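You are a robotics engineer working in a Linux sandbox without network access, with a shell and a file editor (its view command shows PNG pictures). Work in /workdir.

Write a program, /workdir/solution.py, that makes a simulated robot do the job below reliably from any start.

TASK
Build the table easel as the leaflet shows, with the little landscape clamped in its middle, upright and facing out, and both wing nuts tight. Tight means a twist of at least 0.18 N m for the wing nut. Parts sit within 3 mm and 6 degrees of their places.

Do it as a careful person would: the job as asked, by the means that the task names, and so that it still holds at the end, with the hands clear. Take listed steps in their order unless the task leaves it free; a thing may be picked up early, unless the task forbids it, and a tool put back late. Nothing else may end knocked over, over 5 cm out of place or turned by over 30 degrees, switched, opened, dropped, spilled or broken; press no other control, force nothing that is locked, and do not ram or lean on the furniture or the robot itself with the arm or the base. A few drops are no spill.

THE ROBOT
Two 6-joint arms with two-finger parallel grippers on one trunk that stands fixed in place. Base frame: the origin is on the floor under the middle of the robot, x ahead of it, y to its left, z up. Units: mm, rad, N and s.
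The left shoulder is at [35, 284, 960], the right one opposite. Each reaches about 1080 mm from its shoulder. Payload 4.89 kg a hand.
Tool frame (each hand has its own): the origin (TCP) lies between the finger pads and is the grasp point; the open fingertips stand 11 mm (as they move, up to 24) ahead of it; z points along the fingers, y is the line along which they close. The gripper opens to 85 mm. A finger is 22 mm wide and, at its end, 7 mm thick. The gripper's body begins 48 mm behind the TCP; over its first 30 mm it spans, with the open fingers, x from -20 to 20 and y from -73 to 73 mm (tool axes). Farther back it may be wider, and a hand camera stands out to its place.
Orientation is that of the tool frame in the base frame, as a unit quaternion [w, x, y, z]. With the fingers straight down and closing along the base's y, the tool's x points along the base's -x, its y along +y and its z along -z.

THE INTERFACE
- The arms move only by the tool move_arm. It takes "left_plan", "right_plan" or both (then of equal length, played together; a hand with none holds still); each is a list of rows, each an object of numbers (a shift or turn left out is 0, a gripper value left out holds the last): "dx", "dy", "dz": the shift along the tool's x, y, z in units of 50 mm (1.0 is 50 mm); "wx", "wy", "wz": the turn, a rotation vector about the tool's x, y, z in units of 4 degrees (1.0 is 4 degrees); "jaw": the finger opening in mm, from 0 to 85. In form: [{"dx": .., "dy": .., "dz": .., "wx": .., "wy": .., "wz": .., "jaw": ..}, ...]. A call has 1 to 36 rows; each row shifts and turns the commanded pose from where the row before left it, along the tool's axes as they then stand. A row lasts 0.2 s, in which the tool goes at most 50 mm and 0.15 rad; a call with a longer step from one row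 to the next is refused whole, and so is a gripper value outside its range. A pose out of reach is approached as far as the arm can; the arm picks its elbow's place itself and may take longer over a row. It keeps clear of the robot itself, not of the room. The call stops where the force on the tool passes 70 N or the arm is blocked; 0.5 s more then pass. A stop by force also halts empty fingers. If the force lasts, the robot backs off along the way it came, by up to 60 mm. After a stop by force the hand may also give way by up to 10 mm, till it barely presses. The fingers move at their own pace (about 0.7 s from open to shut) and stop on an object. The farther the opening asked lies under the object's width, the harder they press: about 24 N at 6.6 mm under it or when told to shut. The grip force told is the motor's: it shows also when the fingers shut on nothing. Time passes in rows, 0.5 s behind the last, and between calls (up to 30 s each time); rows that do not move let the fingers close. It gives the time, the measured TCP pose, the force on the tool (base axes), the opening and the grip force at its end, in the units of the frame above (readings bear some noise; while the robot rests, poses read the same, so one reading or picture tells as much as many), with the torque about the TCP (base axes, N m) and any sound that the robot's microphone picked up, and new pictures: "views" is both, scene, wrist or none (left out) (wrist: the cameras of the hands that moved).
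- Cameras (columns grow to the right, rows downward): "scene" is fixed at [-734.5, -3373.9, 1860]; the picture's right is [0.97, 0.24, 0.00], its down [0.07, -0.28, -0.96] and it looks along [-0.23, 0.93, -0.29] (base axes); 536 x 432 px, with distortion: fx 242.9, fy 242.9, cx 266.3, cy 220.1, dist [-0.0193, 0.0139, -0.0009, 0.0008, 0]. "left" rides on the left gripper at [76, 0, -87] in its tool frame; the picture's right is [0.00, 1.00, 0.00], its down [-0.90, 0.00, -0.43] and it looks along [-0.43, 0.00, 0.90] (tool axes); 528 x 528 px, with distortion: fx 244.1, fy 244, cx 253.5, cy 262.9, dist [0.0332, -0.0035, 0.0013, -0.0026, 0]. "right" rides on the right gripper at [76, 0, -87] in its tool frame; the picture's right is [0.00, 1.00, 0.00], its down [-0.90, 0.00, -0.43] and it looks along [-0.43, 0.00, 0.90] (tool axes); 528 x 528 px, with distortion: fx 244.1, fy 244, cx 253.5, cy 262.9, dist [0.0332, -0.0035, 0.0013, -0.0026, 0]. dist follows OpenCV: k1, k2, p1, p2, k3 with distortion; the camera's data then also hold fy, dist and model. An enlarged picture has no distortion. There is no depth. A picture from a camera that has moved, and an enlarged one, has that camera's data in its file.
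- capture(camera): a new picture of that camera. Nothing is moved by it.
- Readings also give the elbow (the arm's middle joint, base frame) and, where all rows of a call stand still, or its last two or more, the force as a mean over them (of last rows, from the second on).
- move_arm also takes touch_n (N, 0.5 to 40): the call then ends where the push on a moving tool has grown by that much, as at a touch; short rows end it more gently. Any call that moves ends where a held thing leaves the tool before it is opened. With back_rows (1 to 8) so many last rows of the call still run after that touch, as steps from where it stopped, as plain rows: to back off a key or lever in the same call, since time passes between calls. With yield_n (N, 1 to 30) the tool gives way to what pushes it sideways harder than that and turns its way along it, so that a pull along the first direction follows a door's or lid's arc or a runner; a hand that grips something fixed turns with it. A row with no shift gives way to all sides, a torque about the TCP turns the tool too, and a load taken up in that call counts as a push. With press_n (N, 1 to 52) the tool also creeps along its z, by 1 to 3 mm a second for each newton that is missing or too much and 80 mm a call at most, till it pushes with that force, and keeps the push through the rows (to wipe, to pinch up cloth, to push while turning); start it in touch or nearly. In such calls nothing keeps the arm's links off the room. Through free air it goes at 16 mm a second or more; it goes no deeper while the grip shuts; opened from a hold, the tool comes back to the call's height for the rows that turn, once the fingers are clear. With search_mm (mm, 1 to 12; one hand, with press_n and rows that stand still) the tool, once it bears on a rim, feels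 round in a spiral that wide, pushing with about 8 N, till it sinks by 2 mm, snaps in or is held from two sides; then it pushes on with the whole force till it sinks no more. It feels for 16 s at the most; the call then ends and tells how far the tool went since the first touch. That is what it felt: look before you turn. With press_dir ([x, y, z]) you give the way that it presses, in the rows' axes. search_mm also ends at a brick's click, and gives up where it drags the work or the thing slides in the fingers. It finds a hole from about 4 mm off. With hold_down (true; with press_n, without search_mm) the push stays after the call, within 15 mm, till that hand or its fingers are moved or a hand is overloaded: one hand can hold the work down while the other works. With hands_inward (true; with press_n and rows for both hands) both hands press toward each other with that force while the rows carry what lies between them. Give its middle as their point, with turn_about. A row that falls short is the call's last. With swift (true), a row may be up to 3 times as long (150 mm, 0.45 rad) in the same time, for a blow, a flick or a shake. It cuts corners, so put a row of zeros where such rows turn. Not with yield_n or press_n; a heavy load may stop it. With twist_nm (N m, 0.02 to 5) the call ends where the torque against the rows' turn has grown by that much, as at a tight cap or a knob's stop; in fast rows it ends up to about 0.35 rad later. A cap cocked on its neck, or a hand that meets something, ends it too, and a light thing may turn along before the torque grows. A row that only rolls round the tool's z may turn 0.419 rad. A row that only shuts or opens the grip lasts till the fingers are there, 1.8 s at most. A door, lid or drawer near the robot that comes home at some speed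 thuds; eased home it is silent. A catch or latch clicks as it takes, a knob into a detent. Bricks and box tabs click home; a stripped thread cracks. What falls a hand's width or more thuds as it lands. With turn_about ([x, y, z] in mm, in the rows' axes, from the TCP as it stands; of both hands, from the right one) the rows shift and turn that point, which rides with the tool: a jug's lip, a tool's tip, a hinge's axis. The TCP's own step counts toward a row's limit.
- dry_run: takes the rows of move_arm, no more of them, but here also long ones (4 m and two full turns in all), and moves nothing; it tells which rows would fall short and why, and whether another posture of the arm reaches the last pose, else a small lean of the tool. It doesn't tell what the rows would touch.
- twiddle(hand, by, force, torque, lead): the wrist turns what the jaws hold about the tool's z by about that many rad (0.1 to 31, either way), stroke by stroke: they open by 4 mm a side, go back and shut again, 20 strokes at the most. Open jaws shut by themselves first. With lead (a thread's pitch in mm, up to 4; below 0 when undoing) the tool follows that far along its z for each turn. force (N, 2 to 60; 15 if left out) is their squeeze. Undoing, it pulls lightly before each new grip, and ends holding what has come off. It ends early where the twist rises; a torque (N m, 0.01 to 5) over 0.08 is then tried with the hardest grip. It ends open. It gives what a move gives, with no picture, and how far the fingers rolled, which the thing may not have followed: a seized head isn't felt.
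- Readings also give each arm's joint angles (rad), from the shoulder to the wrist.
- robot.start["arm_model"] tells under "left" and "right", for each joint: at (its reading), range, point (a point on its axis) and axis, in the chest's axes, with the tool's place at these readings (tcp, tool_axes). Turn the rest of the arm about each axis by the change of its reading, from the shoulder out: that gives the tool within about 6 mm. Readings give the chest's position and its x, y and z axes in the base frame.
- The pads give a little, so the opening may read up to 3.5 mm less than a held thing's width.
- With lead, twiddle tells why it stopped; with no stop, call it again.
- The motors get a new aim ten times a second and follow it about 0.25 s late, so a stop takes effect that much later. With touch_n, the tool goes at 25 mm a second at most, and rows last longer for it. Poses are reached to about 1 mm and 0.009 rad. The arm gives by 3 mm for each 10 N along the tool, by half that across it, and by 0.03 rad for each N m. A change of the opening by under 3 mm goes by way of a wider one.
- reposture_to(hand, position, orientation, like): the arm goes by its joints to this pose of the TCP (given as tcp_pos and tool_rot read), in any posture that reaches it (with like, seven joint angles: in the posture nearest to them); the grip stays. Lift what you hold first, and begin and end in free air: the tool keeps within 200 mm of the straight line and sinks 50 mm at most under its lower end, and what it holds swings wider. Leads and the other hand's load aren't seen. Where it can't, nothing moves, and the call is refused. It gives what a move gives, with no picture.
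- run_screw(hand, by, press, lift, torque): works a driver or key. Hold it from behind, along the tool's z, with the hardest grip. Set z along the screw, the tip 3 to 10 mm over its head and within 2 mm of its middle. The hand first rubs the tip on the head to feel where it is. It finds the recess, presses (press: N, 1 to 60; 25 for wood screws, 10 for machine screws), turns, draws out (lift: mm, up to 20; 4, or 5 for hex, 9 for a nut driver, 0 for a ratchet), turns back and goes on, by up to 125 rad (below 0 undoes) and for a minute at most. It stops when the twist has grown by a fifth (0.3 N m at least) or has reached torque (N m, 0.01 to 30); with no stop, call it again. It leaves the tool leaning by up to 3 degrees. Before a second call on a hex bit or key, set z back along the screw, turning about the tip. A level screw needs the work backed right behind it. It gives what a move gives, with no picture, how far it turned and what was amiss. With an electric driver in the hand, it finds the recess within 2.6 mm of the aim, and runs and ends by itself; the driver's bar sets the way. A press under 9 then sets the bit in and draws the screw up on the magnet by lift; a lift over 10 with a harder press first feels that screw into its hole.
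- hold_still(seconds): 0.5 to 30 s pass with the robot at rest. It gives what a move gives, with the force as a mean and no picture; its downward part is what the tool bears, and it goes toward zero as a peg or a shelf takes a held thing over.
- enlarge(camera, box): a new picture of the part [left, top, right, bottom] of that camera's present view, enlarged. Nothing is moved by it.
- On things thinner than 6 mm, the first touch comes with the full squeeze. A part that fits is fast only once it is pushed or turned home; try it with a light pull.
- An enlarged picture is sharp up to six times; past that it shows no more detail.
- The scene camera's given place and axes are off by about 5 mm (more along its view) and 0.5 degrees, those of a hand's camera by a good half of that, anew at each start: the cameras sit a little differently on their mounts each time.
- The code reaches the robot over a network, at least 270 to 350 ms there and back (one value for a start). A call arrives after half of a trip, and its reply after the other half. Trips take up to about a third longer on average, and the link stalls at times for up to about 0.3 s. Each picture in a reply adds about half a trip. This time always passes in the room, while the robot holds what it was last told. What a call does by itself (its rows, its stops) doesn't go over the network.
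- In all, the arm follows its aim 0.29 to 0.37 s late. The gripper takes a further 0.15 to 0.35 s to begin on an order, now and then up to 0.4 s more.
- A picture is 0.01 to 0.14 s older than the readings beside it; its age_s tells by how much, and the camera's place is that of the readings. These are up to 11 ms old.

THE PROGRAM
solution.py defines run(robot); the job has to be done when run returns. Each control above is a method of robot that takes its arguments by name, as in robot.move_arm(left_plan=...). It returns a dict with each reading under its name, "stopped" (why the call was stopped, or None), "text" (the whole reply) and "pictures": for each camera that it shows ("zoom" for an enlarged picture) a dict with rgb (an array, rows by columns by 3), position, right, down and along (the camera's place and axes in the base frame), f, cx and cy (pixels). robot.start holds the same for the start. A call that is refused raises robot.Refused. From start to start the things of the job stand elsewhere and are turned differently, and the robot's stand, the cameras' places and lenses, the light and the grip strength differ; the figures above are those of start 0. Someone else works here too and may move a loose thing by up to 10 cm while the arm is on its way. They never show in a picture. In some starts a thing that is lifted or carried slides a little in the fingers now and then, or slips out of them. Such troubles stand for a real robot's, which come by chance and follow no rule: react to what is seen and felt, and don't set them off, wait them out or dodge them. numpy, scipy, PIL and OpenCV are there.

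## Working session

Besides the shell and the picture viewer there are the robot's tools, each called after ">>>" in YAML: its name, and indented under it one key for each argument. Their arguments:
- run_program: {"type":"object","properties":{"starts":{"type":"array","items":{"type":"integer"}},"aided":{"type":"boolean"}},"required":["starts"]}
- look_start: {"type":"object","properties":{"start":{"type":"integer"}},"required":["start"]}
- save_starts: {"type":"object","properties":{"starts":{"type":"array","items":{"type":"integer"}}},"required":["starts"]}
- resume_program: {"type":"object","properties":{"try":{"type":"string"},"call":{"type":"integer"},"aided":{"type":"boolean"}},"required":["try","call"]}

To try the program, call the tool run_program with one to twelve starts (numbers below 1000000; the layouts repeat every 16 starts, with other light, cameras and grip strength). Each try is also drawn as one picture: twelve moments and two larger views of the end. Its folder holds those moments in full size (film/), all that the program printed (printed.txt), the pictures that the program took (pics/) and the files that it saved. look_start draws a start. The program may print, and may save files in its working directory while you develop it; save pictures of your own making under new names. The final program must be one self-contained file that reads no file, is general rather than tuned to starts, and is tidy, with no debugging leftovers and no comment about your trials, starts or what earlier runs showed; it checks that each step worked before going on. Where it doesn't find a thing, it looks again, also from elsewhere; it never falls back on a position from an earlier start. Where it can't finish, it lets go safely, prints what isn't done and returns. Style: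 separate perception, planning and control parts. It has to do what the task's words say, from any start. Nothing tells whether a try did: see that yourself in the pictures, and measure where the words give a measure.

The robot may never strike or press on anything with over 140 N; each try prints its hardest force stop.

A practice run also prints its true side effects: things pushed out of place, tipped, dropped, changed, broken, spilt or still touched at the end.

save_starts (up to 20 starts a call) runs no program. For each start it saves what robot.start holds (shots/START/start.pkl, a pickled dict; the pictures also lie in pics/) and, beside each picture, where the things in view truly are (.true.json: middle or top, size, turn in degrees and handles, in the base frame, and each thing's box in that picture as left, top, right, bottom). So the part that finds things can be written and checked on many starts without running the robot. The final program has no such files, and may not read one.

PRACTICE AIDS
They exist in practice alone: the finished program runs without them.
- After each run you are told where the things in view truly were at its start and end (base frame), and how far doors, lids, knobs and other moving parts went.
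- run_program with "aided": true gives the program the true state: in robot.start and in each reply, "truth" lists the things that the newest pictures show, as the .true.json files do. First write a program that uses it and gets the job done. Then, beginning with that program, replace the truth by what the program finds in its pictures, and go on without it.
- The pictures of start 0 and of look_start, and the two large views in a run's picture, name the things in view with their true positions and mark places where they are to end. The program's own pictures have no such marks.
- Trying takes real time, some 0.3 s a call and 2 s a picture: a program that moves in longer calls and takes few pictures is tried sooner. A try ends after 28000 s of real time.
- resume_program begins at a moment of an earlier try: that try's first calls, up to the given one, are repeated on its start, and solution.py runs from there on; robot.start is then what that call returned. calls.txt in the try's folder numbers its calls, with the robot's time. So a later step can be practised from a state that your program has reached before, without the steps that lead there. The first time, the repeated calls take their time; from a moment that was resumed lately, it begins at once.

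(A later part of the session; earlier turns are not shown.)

```bash
cd /workdir; cat src/f_grips.py src/g_control.py
```

```text
# ======================================================================================
# Planning, part 2: grips, and which hand takes a part where.
# ======================================================================================

Grip = collections.namedtuple("Grip", "pose width opening cost mounts")
Carry = collections.namedtuple("Carry", "cost planner grip goal seat")

STANDOFF = 45.0    # how far back along its fingers a hand stands before and after a grip
LIFT = 40.0        # how far a part is lifted straight up before it is carried

# How high over its seat each part must be to be clear of the easel, and from where it leaves that in view.
ENTRY = {"upright": BASE_TOP - MORTISE_FLOOR, "ledge": STUD_Z - LEDGE_Z, "canvas": LEDGE_TOP - GROOVE_FLOOR,
         "clamp": STUD_Z - SEATS["clamp"][0][2, 3], "rail": STUD_Z - RAIL_Z, "nut": STUD_Z - RAIL_Z - RAIL_TOP}
VIEWPOINT = {"ledge": (0, 0, 14), "canvas": (0, -28, 12), "clamp": (0, 0, 14), "rail": (0, -24, 14), "nut": (0, 0, 26)}
STROKE = 300       # degrees through which a hand must be free to roll over a nut


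def grips_from_above(frame, width, plays, offsets, tilts, cost=0.0, best_tilt=0, flips=(0, 180), mounts=True):
    """Grips that close along the frame's y, with the fingertips down to the frame's origin."""
    grips = []
    for flip, tilt, offset, play in itertools.product(flips, tilts, offsets, plays):
        height = 6 * math.cos(tilt * DEG) + 10 * abs(math.sin(tilt * DEG))
        pose = (frame @ shift(offset, 0, height) @ turn("z", flip) @ POINTING_DOWN @ turn("y", tilt)
                @ shift(z=6 - fingertip_reach(width)))
        price = cost + abs(tilt - best_tilt) / 12 + abs(offset) / 15 + (plays[0] - play) / 10
        grips.append(Grip(pose, width, width + play, price, mounts))
    return grips


def upright_grips():
    """Slanted grips on a lying upright, with the camera toward its foot; the steepest near its top."""
    frame = shift(0, -5, 88) @ turn("x", -90) @ turn("z", 90)
    return (grips_from_above(frame, 20, (16, 8), (0, -25, -50), (45, 35, 25, 52), best_tilt=45, flips=(0,))
            + grips_from_above(frame, 20, (16, 8), (-94,), (58, 65), -3.0, best_tilt=45, flips=(0,)))


def nut_grips():
    """Grips on a nut's hub, roughly along its wings, and on the tips of its wings."""
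    grips = grips_from_above(shift(z=7) @ turn("z", 90), WINGSPAN, (14,), (0,), (0, -12, 12, -25, 25), 2.0, mounts=False)
    grips += grips_from_above(shift(z=1.8), HUB, (16, 10), (0,), (0,))
    return grips + grips_from_above(shift(z=1.8), HUB, (16, 10), (0,), (-12, 12, -25, 25), mounts=False)


GRIPS = {
    "upright": upright_grips(),
    "ledge": grips_from_above(shift(0, sum(LIP) / 2, GROOVE_FLOOR + 2), LIP[1] - LIP[0], (5.5,), (0, -5, 5), (0,))
    + grips_from_above(shift(z=5), 53, (14, 8), (0, -25, 25), (0, -20, 20, -40, 40), mounts=False),
    "canvas": grips_from_above(shift(z=CANVAS_TOP - 26), 16, (16,), (0, -20, 20, -40, 40), (0, -15, 15, -30, 30, -45, 45)),
    "clamp": grips_from_above(shift(z=5), 53, (14, 8), (0, -12, 12), (0, -12, 12, -30, 30)),
    "rail": grips_from_above(shift(z=2), 24, (16, 8), (0, -12, 12), (0, -15, 15, -30, 30)),
    "nut": nut_grips(),
}


def corner_first(side, tilt, inset, depth):
    """An upright over its mortise, tilted (1 is the most) toward a side and away from the hand.

    The lowest corner of its foot lies by the inset within the mortise's walls, and by the depth under its rim.
    """
    return (shift(side * (10 - inset), inset - 7, ENTRY["upright"] - depth)
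            @ turn("x", 11 * tilt) @ turn("y", 8 * tilt * side) @ shift(-10 * side, 7, 0))


def entry_stages(kind, seat):
    """A part's poses relative to its seat: where it is looked at, where it hovers, and on until it has entered.

    An upright fits too closely to be aimed. One corner dips in as far as it goes and slides against the walls,
    and there the upright straightens.
    """
    if kind == "upright":
        stages = ((1, 3.5, -14), (1, 3.5, -2), (1, 3.5, 2.0),
                  (1, -1.7, 3.2), (0.45, -1.7, 4.0), (0.17, -1.3, 6.5), (0, -0.7, 12))
        return [corner_first(np.sign(seat[0, 3] * seat[0, 0]), *stage) for stage in stages]
    return [raised(shift(*VIEWPOINT[kind]), ENTRY[kind]), shift(z=ENTRY[kind] + 5), shift(z=ENTRY[kind] - 6)]


def turned_seats(kind, seat):
    """The poses of a part that come to the same thing in its seat."""
    yaws = {"upright": (0, 180), "rail": (0, 180), "nut": range(0, 360, 30)}.get(kind, (0,))
    return [seat @ turn("z", yaw) for yaw in yaws]


class Chooser:
    """Weighs the ways in which the hands could bring a part to its seat."""

    def __init__(self, scene, planners):
        self.scene, self.planners = scene, planners

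    def path_cost(self, planner, poses, opening, ignore, load=None):
        """The cost of straight moves through these tool poses: less for more room and an easier posture."""
        path = through(poses, 9.0, 4.0)
        joints = planner.arm.trace(path)
        if len(joints) < len(path):
            return math.inf
        room = planner.clearance(joints, opening, load, ignore + ["table"], other_aside=True).min()
        if room < 2.0 or planner.lowest(joints, opening) < self.scene.table - 0.5:
            return math.inf
        slack = np.minimum(joints - planner.arm.limits[:, 0], planner.arm.limits[:, 1] - joints).min()
        return 4 * ramp(room, 14.0, 2.0) ** 2 + 3 * ramp(slack, 0.25, 0.0)

    def pick_cost(self, planner, thing, pose, grip):
        """The cost of taking the thing up from a pose, or of setting it down there."""
        tool = pose @ grip.pose
        if planner.arm.solve(tool) is None or pose_slant(tool) > 67 or abs(tool[2, 1]) > 0.1:
            return math.inf
        ignore = [thing, self.scene.holder] if thing is self.scene.canvas else [thing]
        cost = self.path_cost(planner, [tool @ shift(z=-STANDOFF), tool], grip.opening, ignore)
        if cost < math.inf:
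            cost += self.path_cost(planner, [tool, raised(tool, LIFT)], grip.width, ignore) / 3
        return cost + grip.cost

    def mount_cost(self, planner, thing, seat, grip):
        """The cost of bringing the thing down into its seat and of letting go there."""
        goal = self.scene.base.pose @ seat
        tool = goal @ grip.pose
        if not grip.mounts or planner.arm.solve(tool) is None:
            return math.inf
        stages = entry_stages(thing.kind, seat)
        poses = [goal @ stage @ grip.pose for stage in stages[:2] + stages[-1:]] + [tool]
        if thing.kind == "nut":
            stroke = poses[:1] + [tool @ turn("z", angle) for angle in np.linspace(0, STROKE, 4)]
            return self.path_cost(planner, stroke, 60.0, [thing] + self.scene.easel())
        cost = self.path_cost(planner, poses, grip.width, [thing])
        if cost < math.inf:
            cost += self.retreat(planner, thing, tool, grip.opening)[0] / 2
        return cost

    def retreat(self, planner, thing, tool, opening):
        """The cost and the end of an open hand's way off a thing: back along its fingers, or else straight up."""
        back, up = tool @ shift(z=-STANDOFF), raised(tool, STANDOFF)
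        cost = self.path_cost(planner, [tool, back], opening, [thing])
        return (cost, back) if cost < math.inf else (self.path_cost(planner, [tool, up], opening, [thing]) + 2, up)

    def hand_cost(self, planner):
        return 0.0 if planner.hand.calibrated else 3.0

    def mountings(self, thing, seat, holds=None):
        """For each (planner, grip) pair that can mount the thing, its cheapest way."""
        ways = []
        for planner, grip in holds or itertools.product(self.planners, GRIPS[thing.kind]):
            cost, turned = min(((self.mount_cost(planner, thing, turned, grip), turned)
                                for turned in turned_seats(thing.kind, seat)), key=first)
            if cost < math.inf:
                ways.append(Carry(cost + self.hand_cost(planner), planner, grip, None, turned))
        return ways

    def best_pick(self, thing, pose, ways, bound=math.inf):
        """The cheapest of these ways for a thing at a pose, if one costs less than the bound. Or None."""
        best = None
        for way in sorted(ways, key=lambda way: way.cost + way.grip.cost):
            if way.cost + way.grip.cost >= bound:
                break
            cost = way.cost + self.pick_cost(way.planner, thing, pose, way.grip)
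            if cost < bound:
                best, bound = way._replace(cost=cost), cost
        return best

    def free_places(self, thing, count):
        """Poses on the table that leave room around the thing, as unlike each other as can be."""
        scene, points = self.scene, shape_spheres(thing.shape)[::2]
        turns = np.array([turn("z", yaw) @ thing.rest for yaw in range(0, 360, 10)])
        places = np.vstack([shift(*spot) @ turns for spot in scene.spots(thing)])
        places = places[scene.supports(thing, places)]
        rooms = np.concatenate([scene.gaps(carried(some, points), [thing, "table"]).min(axis=1)
                                for some in np.array_split(places, 1 + len(places) // 500)])
        places, rooms = places[rooms > 14], np.minimum(rooms[rooms > 14], 45)
        marks = carried(places, np.c_[np.eye(3) * 120, np.zeros(3)]).reshape(-1, 12)
        chosen, apart = [], np.full(len(places), 1e4)
        while len(chosen) < min(count, len(places)):
            chosen.append(np.argmax(apart * rooms))
            apart = np.minimum(apart, np.linalg.norm(marks - marks[chosen[-1]], axis=1))
        return list(places[chosen])

    def relay(self, thing, ways, picks):
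        """A move of the thing, by one of the picks, to a free place from where it can be mounted. Or None."""
        drops = [pick._replace(cost=pick.cost - pick.grip.cost) for pick in picks]
        best = None
        for place in self.free_places(thing, 70) if picks else ():
            risk = max(self.scene.overhang(apply(place, thing.shape.corners)).max(), 0) / 8
            bound = best.cost - risk if best else math.inf
            onward = self.best_pick(thing, place, ways, bound - picks[0].cost)
            way = onward and self.best_pick(thing, place, drops, bound - onward.cost)
            if way:
                best = way._replace(cost=way.cost + onward.cost + risk, goal=place)
        return best

    def picks(self, thing):
        """The cheapest few ways to take a thing up."""
        picks = [Carry(self.pick_cost(planner, thing, thing.pose, grip) + self.hand_cost(planner), planner, grip, None, None)
                 for planner, grip in itertools.product(self.planners, GRIPS[thing.kind])]
        return sorted((pick for pick in picks if pick.cost < math.inf), key=first)[:8]

    def choose(self, thing, ways):
        """The next carry of a thing: into a seat by one of these ways, or else to a better place. Or None."""
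        direct = self.best_pick(thing, thing.pose, ways)
        if ways and (direct is None or direct.cost > min(way.cost + way.grip.cost for way in ways) + 8):
            relay = self.relay(thing, ways, self.picks(thing))
            if relay and (direct is None or relay.cost + 4 < direct.cost):
                return relay
        return direct

    def next_carry(self, kind):
        """Which loose part of a kind to take next and how, so that all of them get mounted most easily."""
        loose = [thing for thing in self.scene.of_kind(kind) if thing.seat is None]
        ways = [self.mountings(loose[0], seat) for seat in self.scene.open_seats(kind)]
        plans = [[(thing, self.choose(thing, way)) for thing, way in zip(order, ways)]
                 for order in itertools.permutations(loose)]

        def cost(step):
            return 100.0 if step[1] is None else step[1].cost + 4 * (step[1].seat is None)

        return min(min(plans, key=lambda plan: sum(map(cost, plan))), key=cost)

    def onward(self, planner, may_mount):
        """Where to take the thing that a hand holds: into a seat, or else onto the table. Or None."""
        thing, grip = planner.hand.load, planner.hand.hold
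        seats = self.scene.open_seats(thing.kind)
        ways = [way for seat in seats if may_mount for way in self.mountings(thing, seat, [(planner, grip)])]
        if ways:
            return min(ways, key=first)
        ways = [way for seat in seats for way in self.mountings(thing, seat)]
        relay = self.relay(thing, ways, [Carry(0.0, planner, grip, None, None)])
        drops = (Carry(self.pick_cost(planner, thing, place, grip), planner, grip, place, None)
                 for place in self.free_places(thing, 150))
        return relay or next((drop for drop in drops if drop.cost < math.inf), None)


# ======================================================================================
# Control, part 1: one hand's moves, grip and camera.
# ======================================================================================

class Trouble(Exception):
    """A step did not work out."""


class NoWay(Trouble):
    """An arm has no clear way to where it is wanted."""


class Slipped(Trouble):
    """A part has slipped out of the fingers."""


class Askew(Trouble):
    """A part is no longer held as it was gripped."""


class Hand:
    """One arm with its gripper and camera, and its latest readings."""

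    def __init__(self, robot, side):
        self.robot, self.side = robot, side
        start = robot.start
        model = start["arm_model"][side]
        self.arm = Kinematics(model, np.array(start["chest position"]))
        self.take_readings(start)
        self.aim, self.doubt = self.tool, 0.0
        self.mount = Mount(pose_from_axes(model["tool_axes"], self.tool[:3, 3]), start["pictures"][side])
        self.calibrated = False
        self.load = self.hold = None    # the part in the hand, and the grip on it as it now is

    @property
    def held(self):
        """The load's pose in the tool frame."""
        return inv(self.hold.pose)

    def take_readings(self, reply):
        def reading(name):
            return np.array(reply[f"{self.side}_{name}"], float)

        w, x, y, z = reading("tool_rot")
        self.tool = shift(*reading("tcp_pos"))
        self.tool[:3, :3] = Rotation.from_quat([x, y, z, w]).as_matrix()
        self.joints = np.delete(reading("joint angles"), 2)
        self.opening = float(reading("finger_gap"))
        self.force = reading("mean force" if f"{self.side}_mean force" in reply else "ft_force")
        self.torque = reading("ft_torque")
        self.stopped = reply["stopped"]

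    def follow(self, poses, jaw=None, **options):
        """Take the tool through the poses, one row each. Returns whether it got to the end."""
        for start in range(0, len(poses), 36):
            path = [self.aim] + poses[start:start + 36]
            steps = np.array([pose_twist(inv(a) @ b) for a, b in zip(path, path[1:])])
            rows = [dict(zip(("dx", "dy", "dz", "wx", "wy", "wz"), row))
                    for row in (steps / np.repeat([50, 4 * DEG], 3)).round(6).tolist()]
            if jaw is not None and start == 0:
                rows[0]["jaw"] = float(jaw)
            self.take_readings(self.robot.move_arm(**{f"{self.side}_plan": rows}, **options))
            self.update_aim(path, np.abs(steps[:, :3]).sum() + 200 * np.abs(steps[:, 3:]).sum())
            if self.load:
                self.check_hold()
            if self.stopped:
                return False
        return True

    def check_hold(self):
        if self.opening < 1.5 or self.stopped_by("left the tool"):
            raise Slipped(f"the {self.load.kind} slipped out of the fingers")
        if abs(self.opening - self.hold.width) > 4.0:
            self.hold = self.hold._replace(width=self.opening, mounts=False)
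            raise Askew(f"the {self.load.kind} turned in the fingers")

    def update_aim(self, path, length):
        """Keep track of the commanded pose. Each move lands a little off it, so weigh the readings in."""
        if not self.stopped and gap_between(path[-1], self.tool)[0] > 7 + 0.4 * np.linalg.norm(self.force):
            self.stopped = "short of its aim"
        if self.stopped and self.stopped_by("as was asked"):
            fine = [pose for a, b in zip(path, path[1:]) for pose in between(a, b, 0.25, 0.1)]
            self.aim = min(fine, key=lambda pose: np.dot(gap_between(pose, self.tool), (1, 2)))
            self.doubt += 0.5
        elif self.stopped:
            self.aim, self.doubt = self.tool, 4.0
        elif length > 1e-3:
            self.aim = path[-1]
            self.doubt += 0.03 + (length / 200) ** 2
            if np.linalg.norm(self.force) < 3.0:
                gain = self.doubt / (self.doubt + 1)
                self.aim = self.aim @ twist_pose(gain * pose_twist(inv(self.aim) @ self.tool))
                self.doubt = gain

    def stopped_by(self, words):
        return words in (self.stopped or "")

    def line(self, goal, step=30.0, angle=6.0, **options):
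        """A straight move, by at most a step (mm) and an angle (degrees) in each row."""
        return self.follow(between(self.aim, goal, step, angle)[1:], **options)

    def travel(self, joints, step, jaw=None):
        """Follow a route of joint angles, starting and ending softly."""
        poses = self.arm.forward(joints)[0]
        steps = np.array([gap_between(a, b) for a, b in zip(poses, poses[1:])]) / (step, step / 6)
        rows = np.r_[0, np.cumsum(steps.max(axis=1) + 1e-6)]
        count = math.ceil(rows[-1]) + 2
        pace = np.minimum(1.0, np.minimum(np.arange(count) + 1, count - np.arange(count)) / 2.0)
        marks = np.cumsum(pace) / pace.sum() * rows[-1]
        even = np.stack([np.interp(marks, rows, angles) for angles in joints.T], axis=1)
        return self.follow(list(self.arm.forward(even)[0]), jaw)

    def feel(self, goal, force, step):
        """Move straight toward the goal until the push grows by the force. Returns how far it is still off."""
        way = unit(goal[:3, 3] - self.tool[:3, 3])
        self.line(goal, step, touch_n=force)
        return float((goal[:3, 3] - self.tool[:3, 3]) @ way)

    def grip(self, opening):
        self.follow([self.aim], jaw=opening)
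        return self.opening

    def rest(self, seconds=0.6):
        """Stand still and take the mean force."""
        self.take_readings(self.robot.hold_still(seconds=seconds))
        return self.force

    def picture(self):
        return self.view(self.robot.capture(camera=self.side)["pictures"][self.side])

    def close_up(self, points, border=8.0):
        """An enlarged picture that holds these points (base frame), with a border (mm) around them."""
        local = apply(inv(self.tool @ self.mount.camera), points)
        pixels = project(self.mount.lens, local)
        size = np.array(self.mount.lens["rgb"].shape[1::-1]) - 1.0
        border *= self.mount.lens["f"] / max(np.median(local[:, 2]), 50.0)
        low, high = np.clip(pixels.min(axis=0) - border, 0, size), np.clip(pixels.max(axis=0) + border, 0, size)
        half = np.clip((high - low).max(), size.min() / 5, size.min()) / 2
        middle = np.clip((low + high) / 2, half, size - half)
        box = np.rint(np.r_[middle - half, middle + half]).astype(int).tolist()
        return self.view(self.robot.enlarge(camera=self.side, box=box)["pictures"]["zoom"])

    def view(self, picture):
        """A picture as a view. It also tells where the tool has come to rest."""
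        view = View(picture, self.mount, self.opening)
        self.tool = view.tool
        return view


class Rig:
    """Both arms in the scene. One works at a time, while the other is parked."""

    def __init__(self, robot):
        hands = [Hand(robot, side) for side in ("left", "right")]
        self.centre = np.mean([hand.tool[:3, 3] for hand in hands], axis=0)
        nearest = min(np.linalg.norm((self.centre - hand.arm.foot)[:2]) for hand in hands)
        self.scene = Scene(self.centre[2] - 25, nearest + 330)
        self.planners = [Planner(hand, other, self.scene) for hand, other in (hands, hands[::-1])]
        self.parked = []

    def surveyor(self):
        """The planner of the arm that is nearer to the work."""
        return min(self.planners, key=lambda planner: np.linalg.norm(planner.arm.foot - self.centre))

    def park(self, planner):
        if planner not in self.parked:
            self.follow_route(planner, planner.arm.tool(planner.PARKED))
            self.parked.append(planner)

    def go(self, planner, goal, jaw=None):
        """Take a hand to a tool pose through free air."""
        self.park(next(other for other in self.planners if other is not planner))
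        self.parked = [other for other in self.parked if other is not planner]
        self.follow_route(planner, goal, jaw)

    def follow_route(self, planner, goal, jaw=None):
        hand = planner.hand
        load = hand.load and (hand.load.shape, hand.held)
        route = planner.route(goal, round(max(hand.opening, jaw or 0)), load)
        if route is None:
            raise NoWay(f"the {hand.side} arm finds no clear way")
        if not hand.travel(route, 28.0 if load else 36.0, jaw):
            if not hand.stopped_by("left the tool"):
                raise NoWay(f"the {hand.side} arm was {hand.stopped}")
            self.follow_route(planner, goal, jaw)
```

```bash
cd /workdir; cat src/h_looking.py src/i_nuts.py; cat dev/hook.py
```

```text
# ======================================================================================
# Control, part 2: taking the cameras to where they can find and follow things.
# ======================================================================================

# How far each part may sit off in its seat: shifts (mm) and turns (degrees) along its axes.
PLAY = {"upright": ((0.25, 0.25, 0.3), (0.5, 0.6, 0.7)), "ledge": ((0.6, 0.6, 0.4), (0.5, 0.3, 0.4)),
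        "canvas": ((2.0, 0.7, 0.4), (1.0, 0.3, 0.5)), "clamp": ((0.6, 0.6, 0.4), (0.5, 0.3, 0.4)),
        "rail": ((1.0, 1.0, 0.4), (0.4, 0.3, 0.8)), "nut": ((0.5, 0.5, 1.0), (1.0, 1.0, 4.0))}


class Looker:
    """Keeps the scene true to the table."""

    def __init__(self, rig):
        self.rig, self.scene = rig, rig.scene
        self.vouched = None    # a thing that shows poorly from close by, but that a search found in its place

    def visit(self, planner, options, take):
        """Go to each (tool pose, joint angles) option, the nearest next, and take pictures there."""
        options, views = list(options), []
        while options:
            pose, _ = options.pop(int(np.argmin([planner.travel(joints) for _, joints in options])))
            try:
                self.rig.go(planner, pose)
            except NoWay as trouble:
                print(trouble)
                continue
            views.append(take())
        return views

    def ring(self, planner, centre):
        """Wide views outward from over a point of the table, four ways."""
        options = []
        for bearing in range(0, 360, 90):
            for radius in (300, 220, 140):
                target = centre + apply(turn("z", bearing), (radius, 0, 0))
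                poses = planner.view_poses(target, (470,), (20,), (bearing + 180, bearing + 160, bearing + 200))
                if poses:
                    options.append(poses[0])
                    break
        return self.visit(planner, options, planner.hand.picture)

    def measure_table(self, planner):
        """Two views side by side, and the level on which they agree."""
        hand, target = planner.hand, self.rig.centre - 280 * UP
        options = planner.view_poses(target, (470, 520), (20,))
        if not options:
            raise Trouble("there is no place to see the table from")
        pose, _ = min(options, key=lambda option: planner.travel(option[1]))
        inward = unit((planner.arm.foot - pose[:3, 3]) * (1, 1, 0))
        views = []
        for spot in (pose, shift(*(110 * np.cross(UP, inward) + 15 * inward)) @ pose):
            self.rig.go(planner, spot, 85.0)
            views.append(hand.picture())
        return views, table_height(views, target)

    def find_base(self, views, centre):
        """The base, and with it the table's true height, which may lie a little off the centre's."""
        scene, base, best = self.scene, self.scene.base, (0.0, None)
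        for offset in (-6, -20, 8, -34):
            scene.table = centre[2] + offset
            for _, pose in scene.candidates(base, views, centre, 400)[:2]:
                pose = fit_pose(base.shape, pose, views, sliding(base.shape, pose, 3, 1, 6))
                best = max(best, (scene.likeness(base, pose, views), pose), key=first)
            if best[0] > 0.6:
                break
        if best[0] < 0.35:
            raise Trouble("the base is not to be seen")
        base.pose = best[1]
        scene.table = base.pose[2, 3]

    def look_around_base(self, planner):
        """Wide and close views of the base from five places, as unlike as the arm can reach."""
        hand, base = planner.hand, self.scene.base
        options = planner.view_poses(base.middle, (400, 480, 560), (10, 35, 52))

        def novelty(option):
            pose = option[0]
            return min(gap_between(pose, other)[1] + 1.5 * lean(inv(pose) @ other) for other, _ in chosen) \
                - 0.05 * np.linalg.norm(pose[:3, 3] - base.middle)

        chosen = sorted(options, key=lambda option: planner.travel(option[1]))[:1]
        while len(chosen) < min(5, len(options)):
            chosen.append(max(options, key=novelty))
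        views = self.visit(planner, chosen, lambda: (hand.picture(), hand.close_up(base.corners, 20)))
        if len(views) < 2:
            raise Trouble(f"the {hand.side} hand cannot see the base")
        return zip(*views)

    def calibrate(self, planner):
        """Look at the base from several sides and correct the camera's mount. Returns the wide views."""
        scene, base, mount = self.scene, self.scene.base, planner.hand.mount
        for _ in range(3):
            wide, close = self.look_around_base(planner)
            blockers = scene.blockers(base)
            pose = fit_pose(base.shape, base.pose, wide, sliding(base.shape, base.pose, 10, 2, 12), blockers)
            pose = calibrate(mount, base.shape, pose, close, sliding(base.shape, pose, 5, 2, 5), blockers)
            if agreement(base.shape, pose, close, blockers) > 0.6:
                scene.move_easel(pose)
                mount.table_colour = table_colour(wide, pose[:3, 3], pose[2, 3])
                planner.hand.calibrated = True
                return list(wide)
            mount.correction = np.eye(4)
            self.find_easel(wide)
        raise Trouble(f"the {planner.hand.side} hand's views of the base do not agree")

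    def survey(self):
        """Find the table and all things on it."""
        scene, planner = self.scene, self.rig.surveyor()
        views, level = self.measure_table(planner)
        centre = np.r_[self.rig.centre[:2], level]
        scene.headroom = level + SHAPES["leaflet"].high[2] + 10
        views += self.ring(planner, centre)
        self.find_base(views, centre)
        views += self.calibrate(planner)
        scene.table = scene.base.pose[2, 3]
        lost = scene.find([thing for thing in scene.things if thing is not scene.holder], views, centre, 560)
        if lost:
            views += self.sweep(planner)
            scene.find(lost, views, scene.base.middle, 560)
        for thing in scene.leaflet, scene.canvas:
            if thing.pose is None:
                raise Trouble(f"the {thing.kind} is not to be seen")
        scene.map_clutter(views)
        scene.mark_ground()

    def check_loose(self, planner, thing):
        """Fit a thing on the table anew from close by, or else search for it. Returns whether it was in its place."""
        scene, views = self.scene, [planner.hand.close_up(thing.corners)]
        freedom = sliding(thing.shape, thing.pose, 3.0, 8.0 if thing.kind == "nut" else 2.0, 0.5)
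        pose = fit_pose(thing.shape, thing.pose, views, freedom, scene.blockers(thing))
        vouched, self.vouched = self.vouched, None
        if scene.likeness(thing, pose, views) > 0.36:
            scene.put(thing, pose)
        elif thing is not vouched:
            middle = thing.middle
            self.relocate(planner, thing, middle)
            self.vouched = thing if np.linalg.norm(thing.middle - middle) < 5 else None
            return False
        return True

    def look_over(self, planner, centre, count):
        """Wide views of a point of the table, from a few places as unlike as the arm can reach."""
        options = planner.view_poses(centre, (340, 430, 520), (10, 30, 45))
        chosen = sorted(options, key=lambda option: planner.travel(option[1]))[:1]

        def novelty(option):
            eye = (option[0] @ planner.hand.mount.camera)[:3, 3]
            apart = min(np.linalg.norm(eye - (other @ planner.hand.mount.camera)[:3, 3]) for other, _ in chosen)
            return min(apart, 220) - 0.4 * np.linalg.norm(eye - centre) - 30 * planner.travel(option[1])

        while len(chosen) < min(count, len(options)):
            chosen.append(max(options, key=novelty))
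        return self.visit(planner, chosen, planner.hand.picture)

    def sweep(self, planner):
        """Wide views of the whole table, from around the base."""
        return self.look_over(planner, self.scene.base.middle, 3) + self.ring(planner, self.scene.base.middle)

    def relocate(self, planner, thing, near):
        """Find a thing that is not where it was: near that point first, then all over the table."""
        scene, centre = self.scene, np.r_[near[:2], self.scene.table]
        thing.pose = None
        views = self.look_over(planner, centre, 2)
        if self.is_seated(thing, views) or not scene.find([thing], views, centre, 240):
            return
        views += self.sweep(planner)
        if not self.is_seated(thing, views) and scene.find([thing], views, scene.base.middle, 560):
            raise Trouble(f"the {thing.kind} is lost")

    def is_seated(self, thing, views):
        """Whether a lost part has dropped into its seat; if so, that is noted."""
        scene = self.scene
        for seat in scene.open_seats(thing.kind) if thing.kind != "nut" else ():
            pose = fit_pose(thing.shape, scene.base.pose @ seat, views, freedom_in(np.eye(4), (1.5,) * 3, (1,) * 3),
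                            scene.blockers())
            if scene.likeness(thing, pose, views) > scene.LIKE:
                thing.pose, thing.seat = pose, seat
                return True
        return False

    def find_easel(self, views):
        """Find the base, which is not where it was."""
        scene, parts = self.scene, self.scene.easel()
        poses = [part.pose for part in parts]
        for part in parts:
            part.pose = None
        found = scene.candidates(scene.base, views, poses[0][:3, 3], 240)
        for part, pose in zip(parts, poses):
            part.pose = pose
        if not found or found[0][0] < 0.4:
            raise Trouble("the base is lost")
        scene.move_easel(max((found[0][1], found[0][1] @ turn("z", 180)), key=lambda pose: pose[:3, 0] @ poses[0][:3, 0]))

    def relocate_easel(self, planner):
        views = self.look_over(planner, self.scene.base.middle, 3)
        if self.fit_easel(planner.hand, views, ()) < 0.55:
            self.find_easel(views)

    def fit_load(self, hand, views):
        """Fit the held part anew, from farther off if it has slid. Returns how well it agrees with the views."""
        shape, guess = hand.load.shape, views[-1].tool @ hand.held
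        turns = {"ledge": (1.0, 1.5, 0.3), "nut": (0.5, 1.5, 4.0)}.get(hand.load.kind, (0.1, 1.5, 0.1))
        best, score = guess, -1.0
        for loose in (1.0, 3.0, 7.0):
            freedom = freedom_in(inv(hand.held), (1.5 * loose, 0.7, 1.2 * loose), np.multiply(turns, (1, loose, 1)))
            pose = fit_pose(shape, guess, views, freedom)
            share = agreement(shape, pose, views)
            if share > score + 0.1:
                best, score = pose, share
            if score > 0.8:
                break
        hand.hold = hand.hold._replace(pose=inv(best) @ views[-1].tool)
        return score

    def fit_easel(self, hand, views, kinds):
        """Fit the base anew, and then the mounted parts of these kinds. Returns how well the easel agrees."""
        scene, base = self.scene, self.scene.base
        load = [(hand.load.shape, hand.tool @ hand.held)] if hand.load else []
        blockers = scene.blockers(base) + load
        pose, score = base.pose, -1.0
        for loose in (1.0, 4.0):
            fitted = fit_pose(base.shape, base.pose, views, sliding(base.shape, base.pose, loose, loose / 2, 0.3), blockers)
            share = agreement(base.shape, fitted, views, blockers, credit=3.0)
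            if share > score + 0.15:
                pose, score = fitted, share
            if score > 0.7:
                break
        scene.move_easel(pose)
        for part in scene.easel():
            if part.kind in kinds:
                blockers = scene.blockers(part) + load
                part.pose = fit_pose(part.shape, part.pose, views, freedom_in(np.eye(4), *PLAY[part.kind]), blockers)
                score = max(score, agreement(part.shape, part.pose, views, blockers) - 0.2)
        return score

    def fit_mounted(self, hand, part):
        """Fit a part that was just mounted. Returns its shift from its seat, or None if it is not to be seen there."""
        views, scene = [hand.picture()], self.scene
        self.fit_easel(hand, views, ())
        blockers, guess, score = scene.blockers(part), part.pose, -1.0
        for loose in (1.0, 3.0, 9.0):
            shifts, turns = PLAY[part.kind]
            shifts = np.multiply(shifts, (min(loose, 4.0), 1, loose))
            pose = fit_pose(part.shape, guess, views, freedom_in(np.eye(4), shifts, turns), blockers)
            share = agreement(part.shape, pose, views, blockers)
            if share > score + 0.1:
                part.pose, score = pose, share
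        return (inv(scene.base.pose) @ part.pose - part.seat)[:3, 3] if score > 0.3 else None


# ======================================================================================
# Control, part 3: turning a wing nut onto its stud.
# ======================================================================================

class Wrench:
    """A hand that points straight down over a stud and turns the nut on it by the hub."""

    OPEN = 54.0        # mm, for the fingers to pass round the wings
    CLEAR = 4.0        # mm from the fingertips down to the nut's foot
    CAUGHT = 5.5       # mm from the nut's foot down to the rail, once the thread has caught
    PRESS = 3.0        # mm by which the hand bears down, so that the easel does not turn along
    RUNNING, TIGHT, ENOUGH = 0.12, 0.24, 0.36    # N m, with room over the 0.18 asked for the noise of the readings

    def __init__(self, hand, seat):
        self.hand, self.seat = hand, seat
        self.axis = seat @ hand.hold.pose    # the tool's pose at the start of its roll, were the nut down
        self.angle, self.height = 0.0, self.CAUGHT

    def roll(self, angle, height, step, jaw=None, **options):
        """Roll to an angle, clockwise from above, and to a height over the axis. Returns whether it got there."""
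        hand, centre = self.hand, raised(self.axis, height)
        offset = pose_twist(inv(centre @ turn("z", self.angle)) @ hand.aim)
        poses = [centre @ turn("z", self.angle + (angle - self.angle) * k) @ twist_pose(offset * (1 - k))
                 for k in np.linspace(0, 1, max(1, math.ceil(abs(angle - self.angle) / step)) + 1)]
        done = hand.follow(poses if jaw else poses[1:], jaw, **options)
        midway = (self.angle + angle) / 2
        self.angle = angle if done else midway + (heading(inv(self.axis) @ hand.aim) - midway + 180) % 360 - 180
        return done

    def tap(self):
        """Come down on the stud. Returns the tool's height at the touch."""
        self.hand.line(raised(self.axis, ENTRY["nut"] + 4))
        self.hand.feel(raised(self.axis, ENTRY["nut"] - 6), 2.0, 1.0)
        return self.hand.tool[2, 3]

    def seek(self, tip):
        """Tap around in a spiral. Returns whether the nut came down lower than it does on the stud's tip."""
        centre = self.axis
        for k in range(1, 13):
            self.hand.line(raised(self.hand.aim, 3.0))
            self.axis = centre @ shift(*apply(turn("z", 137.5 * k), (0.8 * math.sqrt(k), 0, 0)))
            if self.tap() < tip - 0.8:
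                return True
        return False

    def catch(self):
        """Start the nut on its thread, feeling around for the stud if need be. Returns whether it has caught."""
        slack = self.hand.rest(1.0)[2]
        tip = self.tap()
        return self.start(slack) or self.seek(tip) and self.start(slack)

    def start(self, slack):
        """Turn the nut on the stud. Returns whether it then holds against a light pull."""
        hand = self.hand
        self.roll(STROKE, hand.tool[2, 3] - self.axis[2, 3] - 2.0, 15.0)
        self.roll(STROKE, hand.tool[2, 3] - self.axis[2, 3] + 3.0, 15.0)
        if slack - hand.rest(1.0)[2] > 1.2:
            self.roll(STROKE, self.CAUGHT, 15.0)
            return True
        self.roll(STROKE, ENTRY["nut"] + 5, 20.0)
        self.roll(0, ENTRY["nut"] + 5, 20.0)
        return False

    def make_room(self):
        """Near the end of the wrist's roll, go back by half a turn and grip anew."""
        if self.angle > STROKE - 40:
            self.roll(self.angle - 180, self.height, 22.5, self.OPEN)
            if not HUB - 3.5 < self.hand.grip(0.0) < HUB + 8:
                raise Trouble("the nut is not on its stud")

    def run_down(self):
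        """Turn on to the end of the roll, slowly near the rail. Returns whether the twist rose on the way."""
        self.make_room()
        start, near = self.angle, self.height < 1.2
        done = self.roll(STROKE, max(self.height - THREAD_PITCH / 2, 0), 8.0 if near else 20.0, twist_nm=0.2)
        self.height = max(self.height - THREAD_PITCH * (self.angle - start) / 360, 0)
        return not done

    def draw_tight(self):
        """Turn on in small steps while the twist grows. Returns the twist at the end."""
        twists = [0.0]
        for _ in range(8):
            self.make_room()
            self.roll(self.angle + 5, self.height - self.PRESS, 2.5)
            twists.append(self.hand.torque[2])
            if twists[-1] < self.RUNNING or len(twists) > 2 and twists[-1] > self.ENOUGH:
                break
        return np.mean(twists[-2:])

    def tighten(self):
        """Run a nut that has caught down its stud, and draw it tight."""
        self.axis[:3, 3] = self.seat[:3, 3] + (self.CLEAR + fingertip_reach(HUB)) * UP
        if not any(self.run_down() and self.draw_tight() > self.TIGHT for _ in range(26)):
            raise Trouble("the nut does not get tight")


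# ---------------- dev hook ----------------
import pickle, json, time, os, traceback
np.set_printoptions(precision=1, suppress=True, linewidth=170)
CFG = json.load(open('/workdir/dev/cfg.json'))
LOG = open('log.txt', 'w')
def log(*a):
    LOG.write(' '.join(map(str, a)) + '\n'); LOG.flush()
class Spy:
    def __init__(self, robot):
        self.r, self.n, self.start, self.Refused, self.truth, self.t = robot, 0, robot.start, robot.Refused, {}, 0
    def __getattr__(self, name):
        def call(**kw):
            reply = getattr(self.r, name)(**kw); self.n += 1
            side = 'left' if 'left_plan' in kw or kw.get('camera') == 'left' else 'right'
            if name == 'hold_still': side = getattr(self, 'side', 'right')
            self.side = side
            o = {k: (len(v) if k.endswith('plan') else v) for k, v in kw.items()}
            jaws = [r['jaw'] for k, v in kw.items() if k.endswith('plan') for r in v if 'jaw' in r]
            g = lambda k: np.array(reply.get(side + '_' + k, np.nan))
            self.t = reply.get('t', self.t)
            if name not in ("capture","enlarge"): log(f'  #{self.n} t{self.t:.0f} {name} {o} {jaws or ""} tcp', g('tcp_pos'), 'F', g('ft_force'), 'T', g('ft_torque') * 100, 'gap', g('finger_gap'), (reply['stopped'] or '').replace('the force on the tool changed by as much as was asked; the commanded pose now lies on the row\'s line, as far along as the tool got','TOUCH').replace('the torque grew by the amount asked; the commanded pose is now the measured one','TWIST'), ' '.join(l for l in reply['text'].split('\n') if 'sound' in l.lower() or 'heard' in l.lower()))
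            x = {k: v for k, v in reply.items() if k not in self.start and 'allow' not in k and 'mean force' not in k and k not in ('taken', 'truth') and 'as was asked' not in str(v) and 'amount asked' not in str(v) and k != 'heard'}
            if x: log('     EXTRA', x)
            if reply.get('truth'): self.truth = reply['truth']
            return reply
        return call
SPY = None; BUILDER = None
NAMES = {'base': 'easel base', 'upright': 'easel upright', 'ledge': 'dark easel ledge', 'canvas': 'little landscape', 'clamp': 'pale easel clamp', 'rail': 'head rail', 'nut': 'wing nut', 'leaflet': 'leaflet'}
def peek(hand, *kinds):
    hand.picture()
    for t in SPY.truth:
        if t['name'] in [NAMES[k] for k in kinds] and (t['name'] != 'wing nut' or np.linalg.norm(t['centre'] - hand.tool[:3, 3]) < 60): log('      truth', t['name'].split()[-1], t['centre'], 'yaw', t['yaw'], 'tilt', t['tilt'], 'foot', t['foot_top_z'][0])
def kind_of(shape): return next(k for k, v in SHAPES.items() if v is shape)
_fit = fit_pose; FITS = []; QUIET = [0]
def fit_pose(shape, guess, views, freedom, blockers=(), search=True):
    pose = _fit(shape, guess, views, freedom, blockers, search)
    if not QUIET[0]:
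        k = kind_of(shape); mid = apply(pose, (shape.low + shape.high) / 2)
        T = [t for t in SPY.truth if t['name'] == NAMES.get(k)]
        t = min(T, key=lambda t: np.linalg.norm(t['centre'] - mid)) if T else None
        log(f'    fit {k} moved', pose_twist(inv(guess) @ pose) * [1, 1, 1, 57.3, 57.3, 57.3], 'agree %.2f' % agreement(shape, pose, views, blockers), *(('vs truth', mid - t['centre'], 'yaw %.1f' % ((heading(pose) - t['yaw'] + 90) % 180 - 90), 'tilt %.1f/%s' % (lean(pose), t['tilt'])) if t else ()))
        for i, v in enumerate(views):
            if not hasattr(v, 'im'): v.im = np.asarray(v.lens['rgb'])[..., ::-1].copy(); v.name = 'ov/%03d_%d.jpg' % (SPY.n, i)
            e = Edges(shape, pose, v, blockers)
            if len(e.points):
                for p, o, s in zip(e.pixels, *e.match(1.5)):
                    cv2.circle(v.im, tuple(np.rint(p * 16).astype(int)), 12, (0, 255, 0) if abs(o) < 1.8 * e.slack and s > .2 else (0, 0, 255), -1, cv2.LINE_AA, 4)
            cv2.imwrite(v.name.replace('/', '_'), v.im)
        if CFG.get('keep'):
            FITS.append(dict(n=SPY.n, kind=k, guess=guess, pose=pose, freedom=freedom, search=search, blockers=[(kind_of(s), p) for s, p in blockers], truth=t,
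                             views=[(v.lens, v.mount.given, v.mount.correction, v.mount.table_colour, v.opening) for v in views]))
    return pose
def wrap(cls, name, quiet=False, show=lambda r: ''):
    f = getattr(cls, name)
    def g(*a, **k):
        t0 = time.process_time(); QUIET[0] += quiet
        if not quiet and QUIET[0] == 0: log(f'> {name}', *[x.kind for x in a if isinstance(x, Thing)], *[x for x in a if isinstance(x, str)])
        try: r = f(*a, **k)
        finally: QUIET[0] -= quiet
        if quiet and QUIET[0] == 0: log(f'< {name} cpu {time.process_time() - t0:.0f}', show(r))
        return r
    setattr(cls, name, g)
def show_carry(r):
    thing, c = r
    return c and f'{thing.kind} {c.planner.hand.side} cost {c.cost:.1f} slant {pose_slant(thing.pose @ c.grip.pose):.0f} open {c.grip.opening} ' + ('RELAY %s' % c.goal[:3, 3] if c.seat is None else '')
wrap(Looker, 'find_base', True); wrap(Looker, 'calibrate', True); wrap(Scene, 'find', True, lambda r: [t.kind for t in r]); wrap(Chooser, 'next_carry', True, show_carry)
for n, f in list(vars(Builder).items()):
    if callable(f) and n not in ('__init__', 'holder', 'build', 'fetch', 'advance'): wrap(Builder, n)
wrap(Looker, 'relocate'); wrap(Looker, 'relocate_easel')
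_vinit = View.__init__
def vinit(self, picture, mount, opening): _vinit(self, picture, mount, opening); self.opening = opening
View.__init__ = vinit
def save_state(b):
    sc = b.scene
    st = dict(scene={k: getattr(sc, k) for k in ('headroom', 'table', 'clutter', 'patch', 'holder_empty')}, things=[{k: v for k, v in vars(t).items() if k != 'shape'} for t in sc.things], centre=b.rig.centre,
              parked=[b.rig.planners.index(p) for p in b.rig.parked],
              hands=[dict(hand={k: (v and tuple(v) if k == 'hold' else v) for k, v in vars(p.hand).items() if k not in ('robot', 'arm', 'mount', 'load')}, mount=vars(p.hand.mount), load=p.hand.load and sc.things.index(p.hand.load)) for p in b.rig.planners],
              start={k: v for k, v in SPY.start.items()})
    try: pickle.dump(st, open('state_%d.pkl' % SPY.n, 'wb')); log('STATE', SPY.n)
    except Exception as e: log('NOSTATE', e)
def load_state(robot, f):
    st = pickle.load(open(f, 'rb')); now = robot.start; robot.start = st['start']; b = Builder(robot); sc = b.scene
    vars(sc).update(st['scene']); b.rig.centre = st['centre']; b.rig.parked = [b.rig.planners[i] for i in st['parked']]
    for t, d in zip(sc.things, st['things']): vars(t).update(d)
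    for p, d in zip(b.rig.planners, st['hands']):
        vars(p.hand).update(d['hand']); p.hand.hold = p.hand.hold and Grip(*p.hand.hold); 't' in now and p.hand.take_readings(now); vars(p.hand.mount).update(d['mount']); p.hand.load = None if d['load'] is None else sc.things[d['load']]
    robot.n = int(f.split('_')[-1][:-4]); b.looker.survey = lambda: None; sc.face_from_leaflet = lambda: None
    return b
_mount = Builder.mount
def mount(self, *a):
    save_state(self); return _mount(self, *a)
Builder.mount = mount
def after(cls, name, fn):
    f = getattr(cls, name)
    def g(*a, **k):
        r = f(*a, **k); fn(r, *a); return r
    setattr(cls, name, g)
after(Looker, 'fit_mounted', lambda r, s, hand, part: (log('   OFF', part.kind, r), [log('      truth', t['name'].split()[-1], t['centre'], 'yaw', t['yaw'], 'tilt', t['tilt'], 'foot', t['foot_top_z'][0]) for t in SPY.truth if t['name'] in (NAMES['base'], NAMES[part.kind])]))
after(Wrench, 'draw_tight', lambda r, s: log('   TWIST %.2f height %.1f' % (r, s.height)))
after(Scene, 'put', lambda r, s, th, pose: QUIET[0] and log('    put', th.kind, th.middle, 'yaw %.0f lean %.0f' % (heading(pose), lean(pose))))
_rec = Builder.recover
def recover(self, planner):
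    peek(planner.hand, planner.hand.load.kind); return _rec(self, planner)
Builder.recover = recover
_print = print
def print(*a):
    log('PRINT', *a); _print(*a)
_run = run
def run(robot):
    global SPY, Builder
    SPY = Spy(robot); t0 = time.time()
    b = load_state(SPY, CFG['state']) if CFG.get('state') else Builder(SPY)
    try:
        if CFG.get('script'): exec(open(CFG['script']).read(), dict(globals(), b=b, robot=SPY))
        else: Builder = lambda robot: b; _run(SPY)
    except Exception: log(traceback.format_exc()[-900:]); print(traceback.format_exc().split('\n')[-2])
    save_state(b)
    if FITS: pickle.dump(FITS, open('fits.pkl', 'wb'))
    print('calls', SPY.n, 'cpu', round(time.process_time()), 'real', round(time.time() - t0))
```

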